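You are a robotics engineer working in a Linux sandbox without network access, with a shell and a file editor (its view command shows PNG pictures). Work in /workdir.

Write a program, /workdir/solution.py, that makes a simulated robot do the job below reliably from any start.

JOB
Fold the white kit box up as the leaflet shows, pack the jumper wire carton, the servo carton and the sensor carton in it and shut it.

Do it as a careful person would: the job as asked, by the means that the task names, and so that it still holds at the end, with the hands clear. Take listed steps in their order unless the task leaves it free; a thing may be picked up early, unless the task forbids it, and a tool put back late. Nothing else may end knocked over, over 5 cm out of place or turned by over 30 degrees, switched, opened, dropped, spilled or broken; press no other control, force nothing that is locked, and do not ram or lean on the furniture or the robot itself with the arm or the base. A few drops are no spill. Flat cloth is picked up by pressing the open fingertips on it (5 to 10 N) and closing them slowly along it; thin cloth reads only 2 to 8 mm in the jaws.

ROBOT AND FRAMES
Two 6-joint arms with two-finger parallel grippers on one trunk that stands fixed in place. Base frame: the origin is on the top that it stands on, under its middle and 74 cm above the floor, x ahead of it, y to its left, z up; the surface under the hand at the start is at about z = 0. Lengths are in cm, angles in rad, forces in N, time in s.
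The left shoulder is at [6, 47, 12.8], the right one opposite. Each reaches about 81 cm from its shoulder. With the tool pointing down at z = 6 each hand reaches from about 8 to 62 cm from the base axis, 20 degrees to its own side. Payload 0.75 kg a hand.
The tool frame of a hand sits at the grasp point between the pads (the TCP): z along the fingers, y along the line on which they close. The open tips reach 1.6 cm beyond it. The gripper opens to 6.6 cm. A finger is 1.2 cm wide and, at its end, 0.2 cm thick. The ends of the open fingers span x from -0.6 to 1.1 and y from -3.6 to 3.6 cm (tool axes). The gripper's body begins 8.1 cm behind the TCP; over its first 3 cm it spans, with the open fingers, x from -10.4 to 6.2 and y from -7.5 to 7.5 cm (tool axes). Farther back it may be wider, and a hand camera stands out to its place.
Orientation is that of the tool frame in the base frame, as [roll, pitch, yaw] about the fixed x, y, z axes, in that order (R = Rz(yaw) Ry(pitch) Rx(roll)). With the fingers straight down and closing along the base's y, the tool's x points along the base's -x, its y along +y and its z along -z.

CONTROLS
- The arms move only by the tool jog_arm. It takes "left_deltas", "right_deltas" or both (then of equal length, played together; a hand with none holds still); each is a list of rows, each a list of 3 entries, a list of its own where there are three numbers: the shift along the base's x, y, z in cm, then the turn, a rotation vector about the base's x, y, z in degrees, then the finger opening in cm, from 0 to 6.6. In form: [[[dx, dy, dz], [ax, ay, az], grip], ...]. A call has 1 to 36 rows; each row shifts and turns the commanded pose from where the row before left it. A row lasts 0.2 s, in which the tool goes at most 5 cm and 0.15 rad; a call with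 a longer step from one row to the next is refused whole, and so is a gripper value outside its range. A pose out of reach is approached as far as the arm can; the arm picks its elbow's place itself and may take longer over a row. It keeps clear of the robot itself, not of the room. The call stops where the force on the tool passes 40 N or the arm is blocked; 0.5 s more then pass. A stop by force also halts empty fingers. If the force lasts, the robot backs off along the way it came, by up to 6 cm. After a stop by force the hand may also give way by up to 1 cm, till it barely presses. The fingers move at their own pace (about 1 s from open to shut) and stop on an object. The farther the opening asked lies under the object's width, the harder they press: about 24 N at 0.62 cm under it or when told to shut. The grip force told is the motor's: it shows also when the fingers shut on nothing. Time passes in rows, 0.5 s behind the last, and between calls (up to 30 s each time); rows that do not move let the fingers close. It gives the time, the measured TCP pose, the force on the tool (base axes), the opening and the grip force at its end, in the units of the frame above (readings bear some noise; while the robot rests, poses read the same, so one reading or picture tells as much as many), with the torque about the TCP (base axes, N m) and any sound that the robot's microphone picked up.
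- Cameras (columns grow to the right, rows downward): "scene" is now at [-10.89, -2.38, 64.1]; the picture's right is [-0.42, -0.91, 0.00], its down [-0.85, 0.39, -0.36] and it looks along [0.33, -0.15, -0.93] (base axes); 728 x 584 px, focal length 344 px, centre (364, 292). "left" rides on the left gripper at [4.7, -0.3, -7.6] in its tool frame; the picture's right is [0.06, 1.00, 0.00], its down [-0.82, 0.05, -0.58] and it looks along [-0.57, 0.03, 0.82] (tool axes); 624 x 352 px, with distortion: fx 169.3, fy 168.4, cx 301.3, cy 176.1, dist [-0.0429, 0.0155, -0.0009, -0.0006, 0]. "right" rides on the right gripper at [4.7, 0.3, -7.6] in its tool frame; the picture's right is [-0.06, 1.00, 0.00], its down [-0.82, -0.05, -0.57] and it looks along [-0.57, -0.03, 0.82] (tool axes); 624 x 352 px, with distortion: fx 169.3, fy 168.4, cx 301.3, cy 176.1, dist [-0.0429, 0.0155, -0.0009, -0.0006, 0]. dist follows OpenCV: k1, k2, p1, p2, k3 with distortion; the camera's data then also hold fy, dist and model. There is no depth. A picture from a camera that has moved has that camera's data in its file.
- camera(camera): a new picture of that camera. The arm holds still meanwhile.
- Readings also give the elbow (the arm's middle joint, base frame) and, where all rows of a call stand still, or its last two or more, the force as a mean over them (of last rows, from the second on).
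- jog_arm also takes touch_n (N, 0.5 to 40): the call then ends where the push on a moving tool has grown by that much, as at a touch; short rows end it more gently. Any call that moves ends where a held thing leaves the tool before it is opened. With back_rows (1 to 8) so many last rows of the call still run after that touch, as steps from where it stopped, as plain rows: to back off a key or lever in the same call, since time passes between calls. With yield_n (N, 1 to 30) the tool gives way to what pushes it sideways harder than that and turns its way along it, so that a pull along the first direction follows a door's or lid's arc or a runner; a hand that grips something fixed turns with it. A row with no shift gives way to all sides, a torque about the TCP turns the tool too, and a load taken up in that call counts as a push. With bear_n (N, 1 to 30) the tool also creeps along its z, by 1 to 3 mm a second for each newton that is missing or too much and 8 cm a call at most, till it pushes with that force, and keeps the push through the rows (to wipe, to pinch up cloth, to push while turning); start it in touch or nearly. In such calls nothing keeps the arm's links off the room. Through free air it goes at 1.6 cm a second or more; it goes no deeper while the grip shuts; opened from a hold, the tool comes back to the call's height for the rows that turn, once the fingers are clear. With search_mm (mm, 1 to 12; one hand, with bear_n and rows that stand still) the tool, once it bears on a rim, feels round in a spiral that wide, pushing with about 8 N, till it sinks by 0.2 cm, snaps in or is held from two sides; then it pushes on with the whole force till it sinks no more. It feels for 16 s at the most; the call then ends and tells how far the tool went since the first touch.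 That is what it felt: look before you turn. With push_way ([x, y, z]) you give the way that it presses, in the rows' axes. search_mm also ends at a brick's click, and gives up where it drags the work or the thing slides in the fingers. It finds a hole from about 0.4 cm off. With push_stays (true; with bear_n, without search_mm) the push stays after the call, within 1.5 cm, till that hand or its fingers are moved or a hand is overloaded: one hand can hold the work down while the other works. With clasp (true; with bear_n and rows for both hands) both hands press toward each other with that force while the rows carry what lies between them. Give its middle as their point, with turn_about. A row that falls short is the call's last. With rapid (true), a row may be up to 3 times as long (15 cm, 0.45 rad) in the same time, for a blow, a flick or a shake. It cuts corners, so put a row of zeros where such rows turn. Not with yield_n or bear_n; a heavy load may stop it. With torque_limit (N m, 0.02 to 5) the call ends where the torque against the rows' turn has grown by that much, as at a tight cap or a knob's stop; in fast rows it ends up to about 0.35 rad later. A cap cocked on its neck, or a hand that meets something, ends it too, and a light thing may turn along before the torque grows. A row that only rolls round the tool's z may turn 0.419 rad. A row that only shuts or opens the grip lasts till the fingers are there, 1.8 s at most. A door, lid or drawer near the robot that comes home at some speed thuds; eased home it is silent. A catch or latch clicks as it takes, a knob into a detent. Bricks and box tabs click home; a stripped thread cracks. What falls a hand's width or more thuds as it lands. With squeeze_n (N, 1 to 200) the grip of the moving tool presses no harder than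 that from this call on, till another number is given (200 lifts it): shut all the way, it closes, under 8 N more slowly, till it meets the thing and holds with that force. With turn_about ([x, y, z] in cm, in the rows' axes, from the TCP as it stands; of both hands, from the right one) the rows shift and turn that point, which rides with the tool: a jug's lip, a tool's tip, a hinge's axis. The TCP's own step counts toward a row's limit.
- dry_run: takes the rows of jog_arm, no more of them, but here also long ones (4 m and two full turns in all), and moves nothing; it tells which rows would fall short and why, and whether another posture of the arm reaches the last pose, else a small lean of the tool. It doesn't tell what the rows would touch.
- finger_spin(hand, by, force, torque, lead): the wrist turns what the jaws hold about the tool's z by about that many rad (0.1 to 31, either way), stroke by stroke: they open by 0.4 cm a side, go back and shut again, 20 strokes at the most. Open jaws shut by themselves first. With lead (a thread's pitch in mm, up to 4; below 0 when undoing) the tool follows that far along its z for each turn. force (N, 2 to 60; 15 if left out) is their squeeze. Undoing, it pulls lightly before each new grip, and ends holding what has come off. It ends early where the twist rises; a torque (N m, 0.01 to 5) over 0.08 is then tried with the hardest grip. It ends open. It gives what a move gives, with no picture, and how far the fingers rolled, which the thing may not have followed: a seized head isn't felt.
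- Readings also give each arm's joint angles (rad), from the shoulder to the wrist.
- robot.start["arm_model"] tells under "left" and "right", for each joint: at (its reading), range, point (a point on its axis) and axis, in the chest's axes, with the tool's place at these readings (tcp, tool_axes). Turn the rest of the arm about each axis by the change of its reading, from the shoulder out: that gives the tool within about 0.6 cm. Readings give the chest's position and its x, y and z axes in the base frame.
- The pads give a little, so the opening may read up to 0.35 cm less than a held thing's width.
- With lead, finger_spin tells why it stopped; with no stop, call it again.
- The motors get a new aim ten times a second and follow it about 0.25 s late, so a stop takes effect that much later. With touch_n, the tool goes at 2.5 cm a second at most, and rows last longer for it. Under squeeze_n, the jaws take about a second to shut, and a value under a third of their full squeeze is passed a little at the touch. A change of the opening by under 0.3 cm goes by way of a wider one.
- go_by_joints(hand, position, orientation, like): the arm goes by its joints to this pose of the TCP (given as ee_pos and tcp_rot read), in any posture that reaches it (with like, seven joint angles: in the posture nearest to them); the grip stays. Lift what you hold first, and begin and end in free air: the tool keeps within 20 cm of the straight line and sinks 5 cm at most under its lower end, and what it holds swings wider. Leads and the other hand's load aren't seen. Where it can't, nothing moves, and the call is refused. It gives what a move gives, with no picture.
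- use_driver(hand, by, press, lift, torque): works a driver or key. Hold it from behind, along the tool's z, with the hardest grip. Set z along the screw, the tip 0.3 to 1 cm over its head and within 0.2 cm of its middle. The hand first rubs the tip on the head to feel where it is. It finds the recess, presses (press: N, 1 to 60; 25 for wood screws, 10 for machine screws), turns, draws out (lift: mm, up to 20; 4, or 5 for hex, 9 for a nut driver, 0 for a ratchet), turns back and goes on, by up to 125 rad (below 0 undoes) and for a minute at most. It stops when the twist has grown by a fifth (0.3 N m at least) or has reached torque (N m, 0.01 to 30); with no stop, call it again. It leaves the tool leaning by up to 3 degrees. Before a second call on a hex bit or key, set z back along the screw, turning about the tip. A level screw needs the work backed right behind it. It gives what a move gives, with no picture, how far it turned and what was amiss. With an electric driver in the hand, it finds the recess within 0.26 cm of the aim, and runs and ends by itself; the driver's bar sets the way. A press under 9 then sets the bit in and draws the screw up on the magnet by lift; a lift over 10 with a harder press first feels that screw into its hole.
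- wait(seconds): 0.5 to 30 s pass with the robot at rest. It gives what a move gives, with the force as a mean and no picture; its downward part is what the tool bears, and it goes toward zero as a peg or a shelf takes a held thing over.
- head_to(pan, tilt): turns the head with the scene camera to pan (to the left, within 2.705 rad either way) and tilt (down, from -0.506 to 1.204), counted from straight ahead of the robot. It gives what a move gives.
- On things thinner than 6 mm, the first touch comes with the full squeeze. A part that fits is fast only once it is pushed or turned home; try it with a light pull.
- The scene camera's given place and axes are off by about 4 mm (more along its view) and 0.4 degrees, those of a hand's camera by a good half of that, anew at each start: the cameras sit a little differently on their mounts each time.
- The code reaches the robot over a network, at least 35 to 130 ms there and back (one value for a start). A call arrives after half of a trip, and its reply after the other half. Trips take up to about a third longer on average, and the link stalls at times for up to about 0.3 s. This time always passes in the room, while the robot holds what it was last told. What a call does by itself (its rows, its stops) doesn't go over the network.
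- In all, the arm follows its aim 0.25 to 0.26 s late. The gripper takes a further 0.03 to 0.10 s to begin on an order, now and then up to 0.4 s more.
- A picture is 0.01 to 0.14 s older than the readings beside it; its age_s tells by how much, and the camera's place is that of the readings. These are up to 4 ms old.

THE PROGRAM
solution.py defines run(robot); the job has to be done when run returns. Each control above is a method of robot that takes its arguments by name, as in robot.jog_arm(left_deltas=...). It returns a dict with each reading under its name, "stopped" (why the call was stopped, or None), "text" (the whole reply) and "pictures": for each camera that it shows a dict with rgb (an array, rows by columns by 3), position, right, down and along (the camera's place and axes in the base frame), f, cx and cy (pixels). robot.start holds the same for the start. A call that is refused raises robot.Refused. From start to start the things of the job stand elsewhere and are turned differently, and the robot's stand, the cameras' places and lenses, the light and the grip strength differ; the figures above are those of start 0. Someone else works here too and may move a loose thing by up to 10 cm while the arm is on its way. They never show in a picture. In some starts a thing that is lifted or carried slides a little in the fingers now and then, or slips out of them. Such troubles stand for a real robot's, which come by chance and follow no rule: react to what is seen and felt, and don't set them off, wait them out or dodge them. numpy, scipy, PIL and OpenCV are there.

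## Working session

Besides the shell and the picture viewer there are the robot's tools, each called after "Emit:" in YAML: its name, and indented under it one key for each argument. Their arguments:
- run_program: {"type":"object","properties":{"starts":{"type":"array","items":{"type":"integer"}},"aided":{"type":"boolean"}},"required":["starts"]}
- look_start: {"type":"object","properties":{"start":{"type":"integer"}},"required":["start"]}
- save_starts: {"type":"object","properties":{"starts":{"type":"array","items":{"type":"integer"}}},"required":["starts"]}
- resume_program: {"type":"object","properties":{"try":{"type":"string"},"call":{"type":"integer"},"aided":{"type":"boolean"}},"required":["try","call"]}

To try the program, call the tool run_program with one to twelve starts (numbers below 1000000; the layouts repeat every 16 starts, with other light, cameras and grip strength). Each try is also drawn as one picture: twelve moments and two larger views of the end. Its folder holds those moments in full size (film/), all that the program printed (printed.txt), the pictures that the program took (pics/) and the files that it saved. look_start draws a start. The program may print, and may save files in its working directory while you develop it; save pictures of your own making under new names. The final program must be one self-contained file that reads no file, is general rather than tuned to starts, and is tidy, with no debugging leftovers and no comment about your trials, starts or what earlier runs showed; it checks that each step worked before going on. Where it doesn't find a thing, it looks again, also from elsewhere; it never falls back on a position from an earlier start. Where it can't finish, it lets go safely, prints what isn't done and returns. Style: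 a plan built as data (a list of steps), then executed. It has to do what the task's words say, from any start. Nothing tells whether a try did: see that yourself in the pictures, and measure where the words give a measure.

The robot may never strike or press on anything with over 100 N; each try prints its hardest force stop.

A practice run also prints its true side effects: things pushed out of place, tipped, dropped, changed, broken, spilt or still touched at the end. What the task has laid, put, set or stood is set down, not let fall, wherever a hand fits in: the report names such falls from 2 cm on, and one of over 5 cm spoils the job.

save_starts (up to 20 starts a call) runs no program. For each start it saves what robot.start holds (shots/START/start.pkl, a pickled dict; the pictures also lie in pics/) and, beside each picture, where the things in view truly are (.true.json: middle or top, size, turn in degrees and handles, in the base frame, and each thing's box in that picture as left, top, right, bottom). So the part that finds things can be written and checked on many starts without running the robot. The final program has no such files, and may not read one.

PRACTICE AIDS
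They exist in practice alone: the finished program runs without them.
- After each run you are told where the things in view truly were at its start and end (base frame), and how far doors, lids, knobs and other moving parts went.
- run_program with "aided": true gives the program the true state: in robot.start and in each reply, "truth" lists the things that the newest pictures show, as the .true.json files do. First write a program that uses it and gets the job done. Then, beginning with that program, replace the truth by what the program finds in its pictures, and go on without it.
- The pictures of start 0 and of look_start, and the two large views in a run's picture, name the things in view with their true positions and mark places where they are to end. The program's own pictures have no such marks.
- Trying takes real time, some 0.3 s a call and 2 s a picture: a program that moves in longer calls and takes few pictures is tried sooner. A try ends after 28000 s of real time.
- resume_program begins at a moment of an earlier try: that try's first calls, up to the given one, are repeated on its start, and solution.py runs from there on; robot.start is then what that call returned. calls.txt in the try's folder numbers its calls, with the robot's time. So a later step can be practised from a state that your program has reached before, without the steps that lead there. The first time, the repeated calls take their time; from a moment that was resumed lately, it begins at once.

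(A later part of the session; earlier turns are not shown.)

```bash
cd /workdir; cat src/28_survey.py src/30_room.py
```

```text
# ---------------------------------------------------------------- the table from above

CELL = 0.5
CORNER = vec(-35, -75, 0)
GROUND = CORNER + CELL * np.stack(np.meshgrid(np.arange(220), np.arange(300), [0], indexing="ij"), -1)[:, :, 0]
WORK = vec(15, 0, 0)  # about the middle of where the hands work
LEAFLET_LEAN, LEAFLET_HEIGHT, THING_HEIGHT = 25, 27, 15


def cells(points):
    """Column and row of points in the map, as OpenCV takes them."""
    return np.round((points - CORNER)[..., 1::-1] / CELL).astype(np.int32)


def painted(outlines, grown=0.0):
    """The map of what lies within so far of any of the outlines."""
    mask = np.zeros(GROUND.shape[:2], np.uint8)
    for outline in outlines:
        cv2.fillPoly(mask, [cells(outline)], 1)
    return depth(mask) > -grown


def depth(mask):
    """How far each cell lies inside the mask; outside it, below zero."""
    inside, outside = (cv2.distanceTransform(part.astype(np.uint8), cv2.DIST_L2, 0) for part in (mask > 0, mask == 0))
    return np.clip(CELL * (inside - outside) - CELL / 2 * np.sign(inside - outside), -99, 99)


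def patches(mask, area):
    """The connected parts of the mask that cover so many cm², largest first."""
    _, labels, stats, _ = cv2.connectedComponentsWithStats(mask.astype(np.uint8))
    sizes = stats[1:, cv2.CC_STAT_AREA] * CELL ** 2
    return [labels == k + 1 for k in np.argsort(-sizes) if sizes[k] >= area]


def hull(points):
    return points[cv2.convexHull(points[:, :2].astype(np.float32), returnPoints=False)[:, 0]]


def cast(view, points):
    """Where on the table the camera sees these points."""
    return view.p + (points - view.p) * view.p[2] / np.maximum(view.p[2] - points[..., 2:], 5)


class Survey:
    """A picture laid flat on the table. Bodies are clouds of points that hide it."""

    def __init__(self, view, bodies=()):
        self.view = view
        colours = view.colours(view.pixels(GROUND))
        self.seen = view.shows(GROUND) & ~painted([hull(cast(view, body)) for body in bodies], 0.5)
        self.wood = self.seen & is_table(colours)
        self.card = self.seen & ~self.wood & is_card(colours) & (colours[..., 2] > 0.42 * view.white)

    def likeliest(self, boxes, bare):
        """Which of the boxes shows where the table is bare, and by what share of the cells that tell them apart it
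        beats each. The first is taken unless the picture speaks clearly against it."""
        near = np.linalg.norm(GROUND - boxes[0].at((0, 8, 0)), axis=2) < 36
        telling = (self.card | self.wood) & bare & near & (np.linalg.norm(GROUND - self.view.p, axis=2) < 3 * self.view.p[2] + 5)
        votes = np.where(self.card[telling], 1, -1)
        covers = np.array([behind(box, self.view.p, GROUND[telling]) for box in boxes], int)
        leads = (covers - covers[0]) @ votes / (np.abs(covers - covers[0]).sum(1) + 25)
        self.leads = leads  # DEV
        return int(np.argmax((covers @ votes) * (leads > 0.25) - 1e6 * (leads <= 0.25))) if leads.max() > 0.25 else 0

    def outlines(self, box):
        return [cast(self.view, box.corners(name)) for name in NAMES]

    def find_box(self, box, reach, turns):
        """The place, within reach and turned by one of the turns, where the box's outline parts card from wood."""
        contrast, best = self.card.astype(np.float32) - self.wood, (-1, None)
        column, row = cells(box.centre)
        near = np.linalg.norm(GROUND - box.centre, axis=2) <= reach
        for yaw in box.yaw + np.array(turns):
            inside = depth(painted(self.outlines(Box(*box.centre[:2], yaw, box.folds))))
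            rim = np.pad(np.sign(inside) * (np.abs(inside) < 1.5), 80)[row:row + 161, column:column + 161]
            score = cv2.filter2D(contrast, -1, rim / np.abs(rim).sum(), borderType=cv2.BORDER_CONSTANT) * near
            at = np.unravel_index(np.argmax(score), score.shape)
            if score[at] > best[0]:
                best = (score[at], (*(box.centre + GROUND[at] - GROUND[row, column])[:2], yaw))
        return best

    def table(self):
        wood = depth(self.wood) > 1
        corners = cv2.boxPoints(cv2.minAreaRect(GROUND[patches(depth(wood) > -12, 0)[0] & wood][:, :2].astype(np.float32)))
        return painted([np.c_[corners, np.zeros(4)]], 1.0)

    def heights(self, table, known):
        """How high the things stand that are on the table but not within the known outlines."""
        strange = (depth(table) > 1.5) & self.seen & ~self.wood & ~painted(known, 1.0)
        strange = depth(depth(strange) > 2) > -2
        height = np.zeros(table.shape)
        for board in patches(strange & self.card, 150)[:1]:
            height = self.leaning_board(GROUND[board])
            strange &= ~painted([hull(GROUND[board])], 2.0)
        return np.maximum(height, THING_HEIGHT * (sum(patches(strange, 25)) > 0))

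    def leaning_board(self, points):
        """The heights of the leaflet, which shows at these points and leans away from its foot."""
        def on_foot(away):
            back = points @ away
            return (back < np.percentile(back, 0.3) + 1).sum()

        away = max((turn(Z, a) @ X * np.sign(points[:, 0].mean() - WORK[0]) for a in range(-40, 41)), key=on_foot)
        foot, way = np.percentile(points @ away, 0.3), np.cross(Z, away)
        middle = np.median(points[points @ away < foot + 1] @ way)
        along, back = GROUND @ way - middle, GROUND @ away - foot
        bare = along[(depth(self.wood) > 0.5) & (np.abs(back - 2.5) < 0.5)]
        within = (along > bare[bare < 0].max(initial=-42)) & (along < bare[bare > 0].min(initial=42))
        return within * (back > -0.3) * (back < 20) * np.clip(1.5 + back / math.tan(LEAFLET_LEAN * DEG), 0, LEAFLET_HEIGHT)

# ---------------------------------------------------------------- room for the hands

FINGER = np.array([[(-0.3, 0, 0.9), (1.0, 0.4, 1.63)], [(-0.7, 0.1, 0), (1.15, 0.9, 0.9)],
                   [(-1.6, 0.15, -2.3), (1.9, 1.9, 0)], [(-2.7, 0.35, -7.6), (3, 2.7, -2.3)]])
BODY = np.array([[(-3, -7.5, -10.1), (3, 7.5, -7.6)], [(3, -2, -9.8), (6.2, 2, -7.3)],
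                 [(-10.5, -2.3, -14.8), (-3, 2.3, -9.7)], [(-3.3, -3.7, -22), (3.3, 3.7, -10.1)]])
TRUNK = [(vec(0, 0, z), 5.3) for z in (0, 1.5)] + [(vec(-0.35 * max(0, z - 9), 0, z), 3.2) for z in range(4, 50, 2)]
BASE = np.array([[(-10, -7, 0), (10, 7, 3)], [(-7, -10, 0), (7, 10, 3)], [(-19, -6, 0), (0, 6, 8)],
                 [(-6, -6, 0), (6, 6, 18)]])
ARM = 4.0  # the forearm's radius
BALL = np.array([unit(way) for way in itertools.product((-1, 0, 1), repeat=3) if any(way)])
Solid = namedtuple("Solid", "p R blocks points")


def thinned(points, step=1.5):
    return points[np.unique(np.round(points / step), axis=0, return_index=True)[1]]


def edge_points(blocks, step=2.0):
    """Points along the edges of blocks, each given by its lowest and its highest corner."""
    out = []
    for low, high in blocks:
        grid = np.stack(np.meshgrid(*[np.linspace(a, b, math.ceil((b - a) / step) + 1)
                                      for a, b in zip(low, high)]), -1).reshape(-1, 3)
        out.append(grid[((grid == low) | (grid == high)).sum(1) >= 2])
    return np.vstack(out)


FINGER_POINTS, BODY_POINTS = np.vstack([edge_points(FINGER[[0, 2]], 9), edge_points(FINGER[3:], 6)]), edge_points(BODY, 3)


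def solid(p, R, blocks):
    blocks = np.array(blocks, float)
    return Solid(p, R, blocks, edge_points(blocks) @ R.T + p)


def gripper(pose, fingers=True):
    """The hand as a solid."""
    blocks, points = BODY, BODY_POINTS
    if fingers:
        one, rim = FINGER + pose.grip / 2 * Y, FINGER_POINTS + pose.grip / 2 * Y
        blocks = np.vstack([blocks, one, np.sort(one * (1, -1, 1), 1)])
        points = np.vstack([points, rim, rim * (1, -1, 1)])
    return Solid(pose.p, pose.R, blocks, points @ pose.R.T + pose.p)


def forearm(hand, pose):
    """The middles of balls that fill the forearm."""
    return np.linspace(*posture(hand, pose.p, pose.R)[1:], 10)


def ball(middle, radius):
    return middle + radius * BALL


def robot_bodies(poses):
    """The robot as clouds of points, each filling a convex part."""
    bodies = [np.vstack([ball(*a), ball(*b)]) for a, b in zip(TRUNK, TRUNK[1:])]
    for hand, pose in poses.items():
        base, _, elbow, wrist = chain(hand, joints(hand, pose.p, pose.R)).points[:4]
        bodies += [edge_points([block], 30) + base * (1, 1, 0) for block in BASE] + [gripper(pose).points]
        bodies += [np.vstack([ball(a, 5), ball(b, 5)]) for a, b in ((base, elbow), (elbow, wrist))]
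    return bodies


def distances(thing, points):
    """How far each point lies outside the solid."""
    own = ((points - thing.p) @ thing.R)[:, None]
    out = np.maximum(thing.blocks[:, 0] - own, own - thing.blocks[:, 1])
    return (np.linalg.norm(np.maximum(out, 0), axis=2) + np.minimum(out.max(2), 0)).min(1)


def apart(a, b):
    return min(distances(a, b.points).min(), distances(b, a.points).min())


def between_hands(poses):
    """The room between the two hands and their forearms."""
    a, b = (gripper(poses[hand]) for hand in HANDS)
    arm_a, arm_b = (forearm(hand, poses[hand]) for hand in HANDS)
    return min(apart(a, b), distances(a, arm_b).min() - ARM, distances(b, arm_a).min() - ARM,
               np.linalg.norm(arm_a[:, None] - arm_b, axis=2).min() - 2 * ARM)


def off_things(hand, pose, things):
    own, arm = gripper(pose), forearm(hand, pose)
    return min([min(apart(own, thing), distances(thing, arm).min() - ARM) for thing in things], default=99.0)


def panel_solids(box):
    """The box's panels that stand above the table, as solids."""
    out = []
    for name, (R, t) in box.frames.items():
        if box.corners(name)[:, 2].max() > 1:
            outline = np.array(PANELS[name].outline)
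            out.append(solid(t, R, [[(*outline.min(0), -HALF), (*outline.max(0), HALF)]]))
    return out


def panel_points(box, step=2.0):
    """Points spread over all panels."""
    clouds = []
    for name in NAMES:
        outline = np.array(PANELS[name].outline, np.float32)
        grid = itertools.product(*[np.arange(low, high, step) for low, high in zip(outline.min(0), outline.max(0))])
        inner = [(x, y, 0) for x, y in grid if cv2.pointPolygonTest(outline, (float(x), float(y)), True) > 0.8]
        clouds += [box.corners(name), box.on(name, np.vstack([RIM_AT[RIM_PANEL == NAMES.index(name)][::5], *inner]))]
    return np.vstack(clouds)


class Shifts:
    """Many ways to move something over the table: turns about a centre, each with a shift."""

    def __init__(self, centre, moves):
        self.moves = np.reshape(moves, (-1, 3))
        self.R = Rotation.from_rotvec(self.moves[:, 2:] * DEG * Z).as_matrix()
        self.t = centre + self.moves * (1, 1, 0) - self.R @ centre

    def of(self, points, which=slice(None)):
        return points @ self.R[which].transpose(0, 2, 1) + self.t[which, None]

    def undone(self, points):
        return (points - self.t[:, None]) @ self.R


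STAY = Shifts(np.zeros(3), np.zeros(3))


class Room:
    """How far each place lies from what must not be touched, and from the table's edge."""

    def __init__(self, table, heights):
        self.table, self.floor = depth(table), -depth(heights > 0)
        space = GROUND[::2, ::2, None] + np.outer(np.arange(48), Z)
        self.space = ndimage.distance_transform_edt(space[..., 2] >= heights[::2, ::2, None]) - 0.5
        for middle, radius in TRUNK:
            self.space = np.minimum(self.space, np.linalg.norm(space - middle, axis=3) - radius)
        for hand in HANDS:
            base = solid(shoulder(hand) * (1, 1, 0), np.eye(3), BASE)
            self.space = np.minimum(self.space, distances(base, space.reshape(-1, 3)).reshape(self.space.shape))

    @staticmethod
    def read(field, points):
        where = (points - CORNER)[..., :field.ndim] / (CELL if field.ndim == 2 else 1)
        return ndimage.map_coordinates(field, np.moveaxis(where, -1, 0), order=1, mode="nearest")

    def for_hand(self, hand, poses, shifts=STAY):
        """The least room round the hand at these poses, for each shift. A joint near its end counts as want of room."""
        least = np.full(len(shifts.t), 99.0)
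        arms = [posture(hand, shifts.R @ pose.p + shifts.t, shifts.R @ pose.R) for pose in poses]
        for q, _, _ in arms:
            least = np.min([least, 1 + 20 * spare(q), 1.1 + q[:, 2]], 0)
        for pose, (_, elbow, wrist) in zip(poses, arms):
            alive, points = least > 0, gripper(pose).points
            rooms = [least[alive], self.read(self.space, shifts.of(points, alive)).min(1, initial=99),
                     self.read(self.space, np.linspace(wrist[alive], elbow[alive], 8)).min(0) - ARM]
            if points[:, 2].min() < 0.5:
                rooms.append(self.read(self.table, shifts.of(points[points[:, 2] < 0.5], alive)).min(1))
            least[alive] = np.min(rooms, 0)
        return least

    def for_box(self, box, points, shifts=STAY):
        """The least room round the points of a box, for each shift; it has to rest on the table too."""
        low = points[:, 2] < 1
        rests = [(box.corners("floor"), 2.5), (box.at([(0, 22, 0)]), -1)]
        return np.min([self.read(self.floor, shifts.of(points[low])).min(1),
                       self.read(self.space, shifts.of(points[~low])).min(1, initial=99),
                       *(self.read(self.table, shifts.of(at)).min(1) + grace for at, grace in rests)], 0)


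def carton_solid(name, lying):
    size = CARTONS[name].size
    return solid(lying.p, turn(Z, lying.yaw), [[-size / 2 * (1, 1, 0), size / 2 * (1, 1, 2)]])
```

```bash
cd /workdir; cat src/40_rig.py src/45_site.py src/50_hands.py
```

```text
# ---------------------------------------------------------------- moving the arms

TIP = vec(0.3, 0, 1.63)  # the middle between the fingertips, in the tool's axes
OPEN = 6.6
STIFFNESS = vec(165, 250, 400, 45, 120, 20) * 100  # N cm for each rad


def tip_of(pose):
    return pose.p + pose.R @ TIP


def between(a, b, share):
    """The pose so far along the way on which the fingertips go straight."""
    R = rotmat(share * rotvec(b.R @ a.R.T)) @ a.R
    return Pose(tip_of(a) + share * (tip_of(b) - tip_of(a)) - R @ TIP, R, b.grip)


def trace(start, poses, step):
    """The path through the poses as one pose for each row."""
    out = []
    for a, b in zip([start] + poses, poses):
        angle = norm(rotvec(b.R @ a.R.T))
        n = max(1, math.ceil(max(norm(tip_of(b) - tip_of(a)) / step, angle / min(0.11, 0.1 * step)) - 0.01))
        out += [between(a, b, (k + 1) / n) for k in range(n)]
    return out


class Arm:
    """One arm's command and readings. Its soft joints trail and sag; that is learned and given in advance."""

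    def __init__(self, hand, reading):
        self.hand = hand
        self.read(reading)
        self.aim = Pose(*read_pose(reading, hand), min(OPEN, max(0.0, self.gap)))
        self.way, self.push, self.known = np.zeros(6), np.zeros(3), False
        # For each joint the trail and the sag for each 40 cm of lever, then the error of the command as kept here.
        self.servo = np.r_[vec(0.2, 0.85, 0.48, 0.2, 0.27, 0.24, 0, -1, -0.3, -0.8, -0.4, 0) * DEG, np.zeros(6)]
        self.P = np.diag(np.r_[vec(0.05, 0.25, 0.1, 0.05, 0.05, 0.05, 0, 0.2, 0.15, 0.3, 0.3, 0) * DEG, np.zeros(6)] ** 2)
        self.lost(0.6, 0.5)

    def read(self, reading):
        self.q = joints(self.hand, *read_pose(reading, self.hand))
        self.gap = float(reading[self.hand + "_finger_gap"])
        self.force = np.array(reading[self.hand + "_ft_force"], float)

    def lost(self, cm, degrees):
        """Notes that the command is known only so well."""
        self.servo[12:], self.P[12:], self.P[:, 12:] = 0, 0, 0
        self.P[12:, 12:] = np.diag(([cm] * 3 + [degrees * DEG] * 3)) ** 2

    def stopped(self):
        """After a stop the command is where the tool was; unless it leans on something, it has sagged since."""
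        links = chain(self.hand, self.q)
        sag = self.servo[6:12] * levers(links, links.p)[2] / 40
        sunk = np.sign(sag) * np.maximum(np.abs(sag) - self.servo[:6] / 2, 0) * (self.push[2] > -5)
        self.aim, self.known = Pose(*chain(self.hand, self.q - sunk)[:2], self.aim.grip), False

    def command(self, q, way, push):
        """The pose to ask for, so that joints which turn this way come to rest at q and the tips push so."""
        links = chain(self.hand, q)
        torque = push @ levers(links, tip_of(links))
        lead = self.servo[:6] * way - self.servo[6:12] * levers(links, links.p)[2] / 40 + torque / STIFFNESS
        return chain(self.hand, q + lead)

    def plan(self, path, errors, push, lead):
        """The commands for a path of true poses, a row each; an empty path lets the joints rest.
        The push and the share of the trail that is given in advance may be lists, spread over the path."""
        if not path:
            if self.push.any() or not self.way.any():
                return [self.aim]
            self.way = np.zeros(6)
            return [Pose(*self.command(self.q, self.way, self.push)[:2], self.aim.grip)]
        self.begun, at, out, pushes, leads = self.q, self.q, [], np.reshape(push, (-1, 3)), np.ravel(lead)
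        for k, pose in enumerate(path):
            q = joints(self.hand, pose.p, pose.R) - errors
            self.way = np.clip(self.way + (q - at) / (0.07 * DEG), -1, 1)
            force = pushes[k * len(pushes) // len(path)]
            force = force + (self.push - force) * max(0, 1 - (k + 1) / min(3, len(path)))
            out.append(Pose(*self.command(q, self.way * leads[k * len(leads) // len(path)], force)[:2], pose.grip))
            at = q
        self.push = force
        return out

    def row(self, pose):
        """The row toward this command, cut to what one row may do."""
        shift, spin = pose.p - self.aim.p, rotvec(pose.R @ self.aim.R.T)
        share = min(1, 4.9 / max(norm(shift), 1e-9), 0.148 / max(norm(spin), 1e-9))
        self.aim = Pose(self.aim.p + share * shift, rotmat(share * spin) @ self.aim.R, pose.grip)
        return [(share * shift).tolist(), (share * spin / DEG).tolist(), float(pose.grip)]

    def learn(self):
        """Corrects trail, sag and command by where a free move came to rest."""
        links = chain(self.hand, self.q)
        lever = levers(links, links.p)
        H = np.c_[np.diag(-self.way), np.diag(lever[2] / 40), np.linalg.inv(np.vstack([lever, links.axes.T]))]
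        miss = self.q - joints(self.hand, self.aim.p, self.aim.R) - H @ self.servo
        sure = (np.abs(self.way) > 0.99) & ((self.q - self.begun) * self.way > 0.3 * DEG)
        scatter = np.diag(np.r_[np.zeros(12), [0.11] * 3, [0.2 * DEG] * 3] ** 2)
        spread = H @ (self.P + scatter) @ H.T + np.diag((0.1 * DEG + np.where(sure, 0, self.servo[:6])) ** 2)
        surprise = miss @ np.linalg.solve(spread, miss)
        self.known &= surprise < 60
        if surprise < 25:
            gain = self.P @ H.T @ np.linalg.inv(spread)
            self.servo += gain @ miss
            self.P -= gain @ H @ self.P
            self.aim = Pose(self.aim.p + self.servo[12:15], rotmat(self.servo[15:]) @ self.aim.R, self.aim.grip)
            self.servo[12:] = 0


class Rig:
    """The robot, moved in true poses and seen through what is believed."""

    load = None  # the carton in the fingers
    clicks = 0  # how many have been heard

    def __init__(self, robot):
        self.robot = robot
        self.arms = {hand: Arm(hand, robot.start) for hand in HANDS}
        self.belief = Belief(robot.start)
        self.reply = robot.start

    @property
    def box(self):
        return self.belief.box

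    def call(self, control, **arguments):
        reply = getattr(self.robot, control)(**arguments)
        if "left_ee_pos" in reply:
            self.reply = reply
            self.clicks += sum(line.count("click") for line in reply["text"].splitlines() if line.startswith("heard"))
            for arm in self.arms.values():
                arm.read(reply)
        return reply

    def pose(self, hand):
        arm = self.arms[hand]
        return Pose(*chain(hand, arm.q + self.belief.errors(hand))[:2], arm.aim.grip)

    def move(self, paths, step=3.0, push=None, lead=1.0, free=True, **options):
        """Takes each hand through its poses, so many cm a row, with the tips pushing as told for that hand."""
        plans = {}
        for hand, arm in self.arms.items():
            path = trace(self.pose(hand), list(paths.get(hand, [])), step)
            if path and min(spare(joints(hand, pose.p, pose.R)) for pose in path) < -0.03:
                raise Trouble(f"the {hand} hand can't reach where it has to go")
            plans[hand] = arm.plan(path, self.belief.errors(hand), (push or {}).get(hand, np.zeros(3)), lead)
        count, first = max(map(len, plans.values())), 0
        while first < count:
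            rows, last = {hand: [] for hand in HANDS}, min(count, first + 34)
            for k in range(first, first + 36):
                wanted = {hand: plan[min(k, last - 1, len(plan) - 1)] for hand, plan in plans.items()}
                if k >= last and all(norm(wanted[h].p - self.arms[h].aim.p) < 1e-3 for h in HANDS):
                    break
                for hand, arm in self.arms.items():
                    rows[hand].append(arm.row(wanted[hand]))
            moving = {hand + "_deltas": rows[hand] for hand in HANDS if hand in paths or np.any(rows[hand][0][0])}
            cut = self.jog(**moving, **options)
            first = min(first + cut - 1, count - 1) if cut else last
        for hand in paths:
            if free and not self.arms[hand].push.any():
                self.arms[hand].learn()

    def jog(self, **arguments):
        """Plays rows. If card that springs out of the fingers cuts them short, gives the number of that row."""
        stopped = self.call("jog_arm", **arguments)["stopped"]
        if not stopped:
            return 0
        for arm in self.arms.values():
            arm.stopped()
        if "left the tool" in stopped and not self.load:
            return int(re.search(r"\d+", stopped).group())
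        for arm in self.arms.values():
            arm.way, arm.push = np.zeros(6), np.zeros(3)
        raise Trouble(f"a move was stopped ({stopped})")

    def anchor(self, hand):
        """Sets the arm's command outright, in free air, so that it is known."""
        arm = self.arms[hand]
        p, R = arm.command(arm.q, np.zeros(6), np.zeros(3))[:2]
        self.call("go_by_joints", hand=hand, position=p.tolist(),
                  orientation=Rotation.from_matrix(R).as_euler("xyz").tolist())
        arm.aim, arm.way, arm.known = Pose(p, R, arm.aim.grip), np.zeros(6), True
        arm.lost(0.04, 0.05)

    def bear(self, hand, extra):
        """Lets a hand that rests on something push by so much more."""
        arm = self.arms[hand]
        links = chain(hand, arm.q)
        q = joints(hand, arm.aim.p, arm.aim.R) + extra @ levers(links, tip_of(links)) / STIFFNESS
        arm.push = arm.push + extra
        self.jog(**{hand + "_deltas": [arm.row(Pose(*chain(hand, q)[:2], arm.aim.grip))]})

    def view(self, camera):
        picture = self.call("camera", camera=camera)["pictures"][camera]
        return self.belief.view(camera, picture, self.arms.get(camera))

# ---------------------------------------------------------------- poses at the box

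class Site:
    """Axes at the box: u across it and away from the trunk, v toward the lid, z up from the table. Where the lid
    lies to the robot's right they are a mirror image, and the hands change roles."""

    def __init__(self, box):
        self.box, self.mirror = box, 1 if math.cos(box.yaw * DEG) > 0 else -1
        self.R = box.R * (self.mirror, 1, 1)
        self.front, self.back = HANDS[::-self.mirror]

    def end(self, hand):
        """Which way along v this hand's shoulder lies."""
        return 1 if hand == self.back else -1

    def name(self, part, s=0):
        return named(part, s * self.mirror) if s else part

    def fold(self, part, s=0):
        return self.box.folds[self.name(part, s)]

    def at(self, point):
        return self.box.centre + self.R @ point

    def own(self, point):
        return (point - self.box.centre) @ self.R

    def on(self, part, s, point):
        """Where a point of the flat blank is now, in these axes."""
        return self.own(self.box.on(self.name(part, s), vec(*point) * (self.mirror, 1, 1)))

    def pose(self, point, axes, grip=0.0, finger=None):
        """The pose that has the middle of the fingertips at the point, or the tip of the finger on that side."""
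        tips = point - (grip / 2 * np.sign(axes[:, 1] @ finger) * axes[:, 1] if finger is not None else 0)
        R = self.R @ axes * (1, self.mirror, 1)
        return Pose(self.at(tips) - R @ TIP, R, grip)


def slant(yaw, lean_u=0.0, lean_v=0.0):
    """A tool's axes, with its camera toward the yaw and its body leaning so far along u and v."""
    return frame(-vec(math.tan(lean_u * DEG), math.tan(lean_v * DEG), 1), turn(Z, yaw - 90) @ X)


def sole(axes):
    """How far the lowest corner of a fingertip lies under its middle."""
    return 0.52 * abs(axes[2, 0]) + 0.2 * abs(axes[2, 1])


def swing(hinge, out, degrees, radius, under=0.0):
    """The point of a panel that has swung up from the table about the hinge; under is taken from its middle plane."""
    c, s = math.cos(degrees * DEG), math.sin(degrees * DEG)
    return hinge + out * (radius * c + under * s) + Z * (radius * s - under * c)

# ---------------------------------------------------------------- the hands at work

def other(hand):
    return HANDS[hand == HANDS[0]]


def lifted(pose, height, grip=None):
    return Pose(pose.p + height * Z, pose.R, pose.grip if grip is None else grip)


def sweep(hand, a, b):
    """Poses from a to b with the fingertips going straight and the wrist turning as its joints allow."""
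    qa, qb = (joints(hand, pose.p, pose.R) for pose in (a, b))
    n = max(1, math.ceil(max(norm(tip_of(b) - tip_of(a)) / 4, np.abs(qb - qa)[3:].max() / 0.3)))
    axes = [chain(hand, qa + (qb - qa) * (k + 1) / n).R for k in range(n - 1)] + [b.R]
    return [Pose(tip - R @ TIP, R, b.grip) for tip, R in zip(np.linspace(tip_of(a), tip_of(b), n + 1)[1:], axes)]


def carried(pose, old, new):
    """The pose that stands to the new box as the given one does to the old."""
    return Pose(new.at(old.own(pose.p)), new.R @ old.R.T @ pose.R, pose.grip)


def parked(hand, grip=OPEN):
    return Pose(vec(22, -45 * SIDE[hand], 25), slant(180), grip)


class Hands(Rig):
    """The robot's hands, kept clear of each other and of what stands on the table."""

    def __init__(self, robot):
        super().__init__(robot)
        self.room, self.cartons = Room(np.ones(GROUND.shape[:2], bool), np.zeros(GROUND.shape[:2])), {}

    @property
    def site(self):
        return Site(self.box)

    def fingertip(self, hand, way=None):
        """Where the fingertips are at the box: their middle, or the tip of the finger on that side."""
        pose, site = self.pose(hand), self.site
        across = pose.R[:, 1] * (0 if way is None else np.sign(pose.R[:, 1] @ site.R @ way))
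        return site.own(tip_of(pose) + self.arms[hand].gap / 2 * across)

    def clearance(self, hand, pose, things=()):
        return min(between_hands({hand: pose, other(hand): self.pose(other(hand))}), off_things(hand, pose, things),
                   self.room.for_hand(hand, [pose])[0], 1.2 + gripper(pose).points[:, 2].min())

    def travel(self, hand, goal):
        """Takes a free hand to a pose, by the shortest of several ways that leaves it room."""
        def room(pose):
            return min(self.clearance(hand, pose._replace(grip=grip), things) for grip in {now.grip, goal.grip})

        now, things = self.pose(hand), panel_solids(self.box) + [carton_solid(*one) for one in self.cartons.items()]
        need = min(2.0, room(now) - 0.3, room(goal) - 0.3)
        if self.clearance(hand, goal) < -0.2:
            self.rooms("goal", hand, [goal])  # DEV
            raise Trouble(f"the {hand} hand has no room where it has to go")
        ways = []
        for height, back in itertools.product((0, 9, 13, 18, 26), (0 * X, 8 * SIDE[hand] * Y, 16 * SIDE[hand] * Y, -9 * X)):
            ends = [lifted(pose, max(0, height - tip_of(pose)[2])) for pose in (now, goal)]
            middle = [pose._replace(p=pose.p - back) for pose in ends if back.any()]
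            stops = [now, ends[0], *middle, ends[1], goal]
            ways.append([pose for a, b in zip(stops, stops[1:]) if norm(a.p - b.p) > 0.01 for pose in sweep(hand, a, b)] + [goal])
        best = (-99, None)
        for way in sorted(ways, key=lambda way: len(trace(now, way, 4))):
            least = 99
            for pose in trace(now, way, 2):
                least = min(least, room(pose))
                if least <= best[0]:
                    break
            else:
                best = (least, way)
                if least >= need:
                    break
        if best[0] < min(need, 0.4):
            self.rooms("way", hand, trace(now, best[1], 2))  # DEV
            raise Trouble(f"the {hand} hand has no free way")
        self.move({hand: best[1]}, step=4)
        if not self.arms[hand].known:
            self.anchor(hand)
            self.move({hand: [goal]})

    def stroke(self, hand, *path, step=1.0, push=None, lead=1.0, **options):
        """Moves a hand that touches the work."""
        if min(self.clearance(hand, pose) for pose in path) < min(-0.2, self.clearance(hand, self.pose(hand)) - 0.2):
            self.rooms("work", hand, path)  # DEV
            raise Trouble(f"the {hand} hand has no room for its work")
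        self.move({hand: path}, step, {hand: push} if push is not None else None, lead, free=False, **options)

    def look(self, hand):
        """Refines where the box and the hand are, from the hand's camera."""
        sight = self.belief.see(hand, self.view(hand), self.arms[hand])
        self.sighted(sight)  # DEV
        return sight

    def hover(self, hand, pose, height):
        """Takes a hand above a pose at the box and looks; gives that pose as it then seems."""
        box = self.box
        self.travel(hand, lifted(pose, height))
        self.look(hand)
        return carried(pose, box, self.box)

    def press(self, hand, pose, force=18):
        """Sets the fingertips down on a pose at the box and leaves them pressing."""
        self.stroke(hand, *[self.hover(hand, pose, 2.5)] * 3, push=(8 - force) * Z)
        for _ in range(2):
            missing = force - self.arms[hand].force[2]
            if abs(missing) > 2.5:
                self.bear(hand, -np.clip(missing, -10, 10) * Z)

    def pinch(self, hand, pose):
        """Shuts the fingers on card at a pose at the box."""
        pose = self.hover(hand, pose, 4)
        self.stroke(hand, pose, *[pose._replace(grip=0)] * 5)
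        self.show("pinched", hand)  # DEV
        if not 0.07 < self.arms[hand].gap < 1.5:
            raise Trouble("the fingers have missed the card")

    def lift(self, hand, height=3.0):
        self.stroke(hand, lifted(self.pose(hand), height))

    def park(self, hand):
        if norm(self.pose(hand).p - parked(hand).p) > 3:
            self.travel(hand, parked(hand, self.arms[hand].aim.grip))

    def back_off(self, hand):
        """Lets go of what the hand holds or presses on, and draws it back along its fingers."""
        pose = self.pose(hand)
        if tip_of(pose)[2] < 16 and self.arms[hand].gap > 0.07:
            pose = pose._replace(grip=min(OPEN, self.arms[hand].gap + 1.5))
        if tip_of(pose)[2] < 16:
            self.move({hand: [pose] * 3 + [pose._replace(p=pose.p - 3 * pose.R[:, 2] + 1.5 * Z)]}, 1.0, free=False)
```

```bash
cd /workdir; cat src/55_place.py src/58_job.py
```

```text
# ---------------------------------------------------------------- where to put the box for a step

AMPLE = 2.5  # more room than this is of no use


class Way:
    """One way to do a part of a step: each hand's telling poses, what it is worth at best, and its settings."""

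    def __init__(self, poses, worth=AMPLE, **settings):
        self.poses, self.worth = poses, worth
        self.__dict__.update(settings)


def rooms_of(ways, room, shifts):
    """The room that each way leaves, for each shift of the box."""
    known = {}
    for way in ways:
        for hand, poses in way.poses.items():
            if id(poses) not in known:
                known[id(poses)] = room.for_hand(hand, poses, shifts)
    return np.array([np.min([known[id(poses)] for poses in way.poses.values()], 0).clip(max=AMPLE) + way.worth - AMPLE
                     for way in ways])


class Need:
    """The room that a step takes at the box."""

    def __init__(self, step, job):
        site = job.site
        self.step, self.box, self.parts = step, site.box, step.parts(job)
        self.points = thinned(np.vstack([panel_points(site.box.folded(folds)) for folds in [{}] + step.shapes(site)]))

    def room(self, room, shifts=STAY):
        return np.min([room.for_box(self.box, self.points, shifts)]
                      + [rooms_of(ways, room, shifts).max(0) for ways in self.parts], 0)

    def ways(self, room, shifts=STAY):
        """The best way for each part, at one place."""
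        return [ways[np.argmax(rooms_of(ways, room, shifts))] for ways in self.parts]

    def ground(self, ways=None):
        """The points near the table that the box and the hands pass."""
        poses = [pose for way in ways or [ways[0] for ways in self.parts] for poses in way.poses.values() for pose in poses]
        points = np.vstack([self.points] + [gripper(pose).points for pose in poses])
        return points[points[:, 2] < 3.5]


def gaps(points, shifts, name, lying):
    """How far a carton lies from the points, for each shift of them."""
    length, width, _ = CARTONS[name].size
    spine = lying.p + np.outer((-0.5, 0, 0.5), turn(Z, lying.yaw) @ X) * (length - width + 1)
    return spatial.cKDTree(points[:, :2]).query(shifts.undone(spine)[..., :2])[0].min(1) - width / 2 - 0.5


def crowding(points, shifts, cartons):
    """How many cartons lie among the points, for each shift of them."""
    return sum(gaps(points, shifts, *carton) < 1.5 for carton in cartons.items())


class Places:
    """The places to which the box can be taken, as a grid round where it is, with the cheapest route to each."""

    def __init__(self, site, room, cartons):
        self.site, self.room, self.cartons, box = site, room, cartons, site.box
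        here = vec(*box.centre[:2], (box.yaw + 90) % 180 - 90)
        axes = [step * np.arange(min(0, math.ceil((low - at) / step)), max(0, (high - at) // step) + 1)
                for at, (low, high, step) in zip(here, ((0, 38, 2), (-28, 28, 2), (-45, 45, 7)))]
        grid = np.stack(np.meshgrid(*axes, indexing="ij"), -1)
        self.shifts = Shifts(box.centre, grid)
        self.here, self.skew = np.argmin(np.abs(self.shifts.moves).sum(1)), np.abs(self.shifts.moves[:, 2] + here[2])
        self.points, self.carriers = thinned(panel_points(box)), carriers(site)
        self.link(np.arange(len(self.skew)).reshape(grid.shape[:3]))

    def link(self, index):
        """Finds the routes in a graph with a layer for each way to hold the box, and a first one for none."""
        free = self.room.for_box(self.site.box, self.points, self.shifts)
        toll = 1 + 12 * np.maximum(0, 2 - free) + 3 * crowding(self.points, self.shifts, self.cartons)
        passable, count, edges = free > min(0.5, free[self.here] - 0.2), index.size, []
        padded = np.pad(index, 1, constant_values=-1)
        for layer, (way, room) in enumerate(zip(self.carriers, rooms_of(self.carriers, self.room, self.shifts)), 1):
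            held = np.append(passable & (room > 0.8), False)
            nodes = np.flatnonzero(held)
            edges += [(nodes, nodes + layer * count, np.full(len(nodes), way.cost)),
                      (nodes + layer * count, nodes, np.ones(len(nodes)))]
            for step in itertools.product((-1, 0, 1), repeat=3):
                if any(step) and (way.turns or not step[2]):
                    ends = np.roll(padded, step, (0, 1, 2))[1:-1, 1:-1, 1:-1].ravel()[nodes]
                    a, b = nodes[held[ends]], ends[held[ends]]
                    edges.append((a + layer * count, b + layer * count, 2 * norm(step) * (toll[b] + AMPLE - room[b])))
        a, b, cost = (np.concatenate(column) for column in zip(*edges))
        graph = sparse.csr_matrix((cost, (a, b)), shape=(count * (len(self.carriers) + 1),) * 2)
        cost, self.before = sparse.csgraph.dijkstra(graph, indices=self.here, return_predecessors=True)
        self.cost = cost[:count]

    def best(self, needs):
        """The cheapest pair of a step's need and a place for it, as cost, need and place's number."""
        order, best = np.argsort(self.cost)[:np.isfinite(self.cost).sum()], (np.inf,)
        for batch in np.split(order, range(1, len(order), 400)):
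            shifts = Shifts(self.site.box.centre, self.shifts.moves[batch])
            for need in needs:
                if self.cost[batch[0]] < best[0]:
                    room = need.room(self.room, shifts)
                    cost = (self.cost[batch] + 20 * (AMPLE - room) + 150 * np.maximum(0, 1.2 - room)
                            + 0.6 * self.skew[batch] + 25 * crowding(need.ground(), shifts, self.cartons))
                    best = min(best, (cost.min(), need, batch[np.argmin(cost)]), key=lambda option: option[0])
        return best

    def route(self, place):
        """The legs to a place: each a way to hold the box and the moves that it passes."""
        nodes, count = [place], len(self.cost)
        while nodes[0] != self.here:
            nodes.insert(0, self.before[nodes[0]])
        return [(self.carriers[layer - 1], self.shifts.moves[np.array(list(run)) % count])
                for layer, run in itertools.groupby(nodes, lambda node: node // count) if layer]


def pressing(site, hand, u, v, lean=32, lean_u=0):
    """The pose in which a hand's shut fingertips rest on flat card, as it leans toward its own end of the box."""
    end = site.end(hand)
    axes = slant(90 * end, lean_u, lean * end)
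    return site.pose(vec(u, v, 2 * HALF + sole(axes)), axes)


def carriers(site):
    """The ways to take hold of the box: to pinch a wall that stands, or to press on the card and drag it."""
    def pinch(hand, point, yaw):
        return Way({hand: [site.pose(point, slant(yaw), 3.0)]}, turns=True, pinched=True, cost=20)

    def drag(spots, cost):
        poses = {hand: [pressing(site, hand, *spot)] for hand, spot in spots.items()}
        return Way(poses, turns=len(spots) > 1, pinched=False, cost=cost)

    ways = [drag({site.back: (0, 18, 16)}, 45)]
    if site.fold("front") > 80:
        return ways + [pinch(site.front, vec(0, -8.3, 2.8), yaw) for yaw in (0, 180)]
    for s, hand in itertools.product((1, -1), HANDS):
        if site.fold("side", s) > 70:
            ways += [pinch(hand, vec(9.15 * s, 0, 3), yaw) for yaw in (90, -90)]
    return ways + [drag({site.back: (2, 4, 16)}, 35), drag({site.front: (2, 3, 25)}, 35),
                   drag({site.back: (2, 22, 20), site.front: (2, -5, 32)}, 35),
                   drag({site.back: (2, 20, 20), site.front: (4, -17, 32)}, 40)]

# ---------------------------------------------------------------- looking about, moving the box and the cartons

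HEAD = [(0, 1.2), (0.35, 1.1), (-0.35, 1.1), (0, 0.95)]  # pan and tilt, the usual one first
CARRY = 6.8  # how high a carton is lifted


def grasp(lying, flip, lean, grip):
    """The pose that has the fingers on a carton's long sides."""
    axes = turn(Z, lying.yaw + flip) @ slant(0, lean)
    return Pose(lying.p + 0.7 * Z - axes @ TIP, axes, grip)


class Job(Hands):
    """What all steps share."""

    head = None

    def surveys(self):
        """Views of the table from the head with the hands out of the way: the usual one, then others."""
        for hand in HANDS:
            self.park(hand)
        for aim in HEAD:
            if aim != self.head:
                self.call("head_to", pan=aim[0], tilt=aim[1])
                self.head = aim
            yield Survey(self.view("scene"), robot_bodies({hand: self.pose(hand) for hand in HANDS}))

    def begin(self):
        """Finds the blank, the table and what stands on it, and learns from the blank how the hands are off."""
        for hand in HANDS:
            self.anchor(hand)
        self.move({hand: [lifted(self.pose(hand), max(0, 30 - self.pose(hand).p[2]), OPEN)] for hand in HANDS})
        self.move({hand: sweep(hand, self.pose(hand), lifted(parked(hand), 5)) + [parked(hand)] for hand in HANDS}, 4)
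        survey = self.find_box(Box(*WORK), 99, range(0, 360, 3))
        self.find_cartons(survey.view, CARTONS)
        known = survey.outlines(self.box) + [hull(cast(survey.view, carton_solid(*one).points)) for one in self.cartons.items()]
        table = survey.table()
        self.room = Room(table, survey.heights(table, known))
        self.belief.see("scene", survey.view)
        for hand in HANDS:
            self.calibrate(hand)

    def calibrate(self, hand):
        site = self.site
        end = site.end(hand)
        for height, yaw, u in ((18, 180, 4), (11, 90 * end, 11), (8, 180 - 45 * end, -3)):
            poses = [site.pose(vec(u + du, v * end, height), slant(yaw, 0, 15 * end), OPEN)
                     for v in (9, 15, 21, 27, 33) for du in (0, -6, 6, 12)]
            pose = next((pose for pose in poses if self.clearance(hand, pose) > 1.8), None)
            if pose:
                self.travel(hand, pose)
                self.look(hand)
        self.park(hand)

    def find_box(self, box, reach=14, turns=range(-36, 37, 3)):
        """Looks for the box round where it was, then everywhere. Gives the survey that shows it."""
        for survey in self.surveys():
            score, (x, y, yaw) = survey.find_box(box, reach, turns)
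            self.say(f"   find {score:.2f} {x:.1f} {y:.1f} {yaw:.0f}")  # DEV
            if score > 0.22:
                if norm(vec(x, y, 0) - self.box.centre) > 1.3 or abs(yaw - self.box.yaw) > 3.5:
                    for key, value, doubt in (("x", x, 0.7), ("y", y, 0.7), ("yaw", yaw, 2)):
                        self.belief.expect(key, value, doubt)
                return survey
            reach = 99
        raise Trouble("the box can't be found")

    def find_cartons(self, view, names):
        for name in names:
            lying = find_carton(view, name)
            if lying and np.abs(self.box.own(lying.p)).max() > 9:
                self.cartons[name] = lying

    def locate(self, shapes=({},)):
        """Finds the box and the loose cartons anew. Of the shapes that the box may have, gives the number of the one
        that shows; the first has the benefit of the doubt."""
        self.belief.loosen({"x": 0.5, "y": 0.5, "yaw": 1.5})
        survey = self.find_box(self.box.folded(shapes[0]))
        k = self.shape_in(survey, shapes)
        for name, angle in shapes[k].items():
            self.belief.expect(name, angle, 4 if angle else 0.5)
        self.belief.see("scene", survey.view)
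        self.find_cartons(survey.view, CARTONS)
        self.show(f"located {k}")  # DEV
        return k

    def shape_in(self, survey, shapes):
        k = survey.likeliest([self.box.folded(shape) for shape in shapes], (self.room.table > 0.7) & (self.room.floor > 1))
        if len(shapes) > 1: self.say("   leads", survey.leads)  # DEV
        return k

    def make_room(self, steps):
        """Brings the box to where one of the steps can be done. Gives that step and the ways to do its parts."""
        for _ in range(14):
            places = Places(self.site, self.room, self.cartons)
            _, need, place = places.best([Need(step, self) for step in steps])
            legs, there = places.route(place), Shifts(self.box.centre, places.shifts.moves[place])
            self.say(f"plan {need.step} room {need.room(self.room, there)[0]:.1f} move {there.moves[0]} legs {[len(m) for _, m in legs]}")  # DEV
            if need.room(self.room, there)[0] < 0.3:
                raise Trouble(f"there is no room for {need.step}")
            ways = need.ways(self.room, there)
            passed = Shifts(self.box.centre, np.vstack([moves for _, moves in legs] + [there.moves]))
            taken = np.vstack([*passed.of(places.points), there.of(need.ground(ways))[0]])
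            in_the_way = [name for name, lying in self.cartons.items() if gaps(taken, STAY, name, lying)[0] < 1.2]
            if in_the_way:
                self.put_aside(in_the_way[0], taken)
            elif legs:
                self.carry_box(*legs[0])
            else:
                return need.step, ways
            self.locate()
        raise Trouble("the box won't go where it should")

    def carry_box(self, way, moves):
        """Takes hold of the box and leads it through the moves."""
        box = self.box
        for hand, (pose,) in way.poses.items():
            if way.pinched:
                self.pinch(hand, pose)
            else:
                self.press(hand, carried(pose, box, self.box), 15)
        places = [Box(*(vec(*box.centre[:2], box.yaw) + move)) for move in moves[1:]]
        paths = {hand: [carried(pose, box, place)._replace(grip=0) for place in places] for hand, (pose,) in way.poses.items()}
        drag = moves[-1] - moves[max(0, len(moves) - 3)]
        pushes = {hand: self.arms[hand].push + 3 * vec(*drag[:2], 0) / (norm(drag[:2]) + 0.1) for hand in paths}
        self.move(paths, 1.0, None if way.pinched else pushes, free=False)
        self.show("carried", *paths)  # DEV
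        for key, value in zip(("x", "y", "yaw"), (*places[-1].centre[:2], places[-1].yaw)):
            self.belief.expect(key, value, 3 if key == "yaw" else 1)
        for hand, path in paths.items():
            last = path[-1]._replace(grip=3) if way.pinched else self.pose(hand)
            self.stroke(hand, *[last] * 3 * way.pinched, lifted(last, 4))

    def grasps(self, name):
        """The ways to take a carton where it lies: hand, flip and lean, with the room that they leave."""
        lying = self.cartons[name]
        things = panel_solids(self.box) + [carton_solid(*one) for one in self.cartons.items() if one[0] != name]
        for hand, flip, lean in itertools.product(HANDS, (0, 180), (0, 22, -22)):
            poses = [lifted(grasp(lying, flip, lean, OPEN), height) for height in (0, CARRY)]
            room = min(AMPLE, 1 + self.room.for_hand(hand, poses)[0], 1.5 + off_things(hand, poses[0], things))
            if room > 0.8:
                yield hand, flip, lean, room - abs(lean) / 60

    def put_aside(self, name, taken):
        """Takes a carton to a free spot, far out of the way of the taken points."""
        lying, site, options = self.cartons[name], self.site, []
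        spots = GROUND[::6, ::6].reshape(-1, 3)
        others = [carton_solid(*one).points for one in self.cartons.items() if one[0] != name]
        free = np.min([Room.read(self.room.table, spots), Room.read(self.room.space, spots + Z),
                       *(spatial.cKDTree(points[:, :2]).query(spots[:, :2])[0] - 1 for points in [taken] + others)], 0)
        spots = spots[free > CARTONS[name].size[0] / 2 + 3]
        shifts = Shifts(lying.p, [(*(spot - lying.p)[:2], angle) for spot in spots for angle in (0, 45, -45, 90, -90)])
        out = np.repeat(np.minimum(-site.mirror * spots[:, 1] - 0.1 * np.abs(spots[:, 0] - 22), 42), 5)
        for hand, flip, lean, room in self.grasps(name):
            rooms = self.room.for_hand(hand, [lifted(grasp(lying, flip, lean, OPEN), z) for z in (0, CARRY)], shifts)
            worth = 20 * np.minimum(rooms, 2) + 20 * room + out - np.abs(shifts.moves[:, 2]) / 45 - 999 * (rooms < 1)
            options += [(worth[k], hand, flip, lean, k) for k in np.argsort(-worth)[:1] if worth[k] > -500]
        if not options:
            raise Trouble(f"the {name} can't be put out of the way")
        _, hand, flip, lean, k = max(options)
        goal = Lying(lying.p + shifts.moves[k] * (1, 1, 0), lying.yaw + shifts.moves[k, 2])
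        self.say("   aside", name, hand, flip, lean, goal)  # DEV
        self.pick(hand, name, flip, lean)
        self.travel(hand, lifted(grasp(goal, flip, lean, 0), CARRY))
        self.set_down(hand, grasp(goal, flip, lean, OPEN))
        self.cartons[name] = goal

    def pick(self, hand, name, flip, lean):
        lying, width = self.cartons[name], CARTONS[name].size[1]
        self.travel(hand, lifted(grasp(lying, flip, lean, OPEN), 6))
        near = find_carton(self.view(hand), name)
        self.say("   near", near, self.things.get(name, {}).get("centre"), self.things.get(name, {}).get("yaw"))  # DEV
        if not near or norm(near.p - lying.p) > 3:
            raise Trouble(f"the {name} isn't where it was")
        lying = near._replace(yaw=lying.yaw + (near.yaw - lying.yaw + 90) % 180 - 90)
        self.stroke(hand, *[lifted(grasp(lying, flip, lean, OPEN), z) for z in (3, 0)], *[grasp(lying, flip, lean, 0)] * 4, step=1.5)
        self.show("gripped", hand)  # DEV
        if abs(self.arms[hand].gap - width + 0.1) > 0.6:
            raise Trouble(f"the fingers have missed the {name}")
        self.load = name
        del self.cartons[name]
        self.stroke(hand, lifted(grasp(lying, flip, lean, 0), CARRY), step=2)

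    def set_down(self, hand, pose):
        """Lowers the carton in the fingers to the pose, and opens them as that has it."""
        if abs(self.arms[hand].gap - CARTONS[self.load].size[1] + 0.1) > 0.6:
            raise Trouble(f"the {self.load} has slipped out")
        self.stroke(hand, *[lifted(pose, z, 0) for z in (5, 0, 0)], step=1.5, push=-2 * Z)
        self.show("down", hand)  # DEV
        self.load = None
        self.stroke(hand, pose, pose, pose, lifted(pose, CARRY), step=2)

    def scoop(self, hand, edge, pushes, out, axes):
        """Lifts a flat panel so that it stays ajar: a fingertip on the table presses against its edge, till the card
        gives way a little, and takes it along the given places of the edge, pushing as told at each."""
        def pose(point):
            return self.site.pose(point + (sole(axes) - HALF) * Z, axes, OPEN, out)

        def sunk():
            return (self.fingertip(hand, out) - edge[0]) @ out

        self.hover(hand, pose(edge[0] + 0.55 * out), 2)
        self.stroke(hand, *[pose(edge[0] + 0.55 * out)] * 2, step=0.7, push=-3 * Z)
        down = self.pose(hand)
        self.say("   touch", self.fingertip(hand, out) - edge[0])  # DEV
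        self.belief.touch(self.arms[hand], (self.site.at(self.fingertip(hand, out)) - down.p) @ down.R, sole(axes) - 0.05)
        way = self.site.R @ out
        self.stroke(hand, *[pose(edge[0] - 0.1 * out)] * 3, push=-8 * way - 1.5 * Z)
        for _ in range(4):
            if sunk() < -0.2 or max(norm(arm.force) for arm in self.arms.values()) > 27:
                break
            self.bear(hand, -3.5 * way)
        self.show(f"pressed {_}", hand, other(hand), finger=out)  # DEV
        self.stroke(hand, *[pose(point + sunk() * out) for point in edge[1:]], push=pushes @ self.site.R.T, step=1.2)
        self.stroke(hand, pose(edge[-1] + 1.3 * unit(edge[-1] - edge[0] + 6 * out)), step=0.7)
        self.belief.loosen({"x": 0.15, "y": 0.15, "yaw": 0.5})

    def clear_hands(self):
        """Lets go with both hands, the one that works before the one that holds."""
        self.load = None
        for hand in sorted(HANDS, key=lambda hand: -self.arms[hand].push[2]):
            self.back_off(hand)
```

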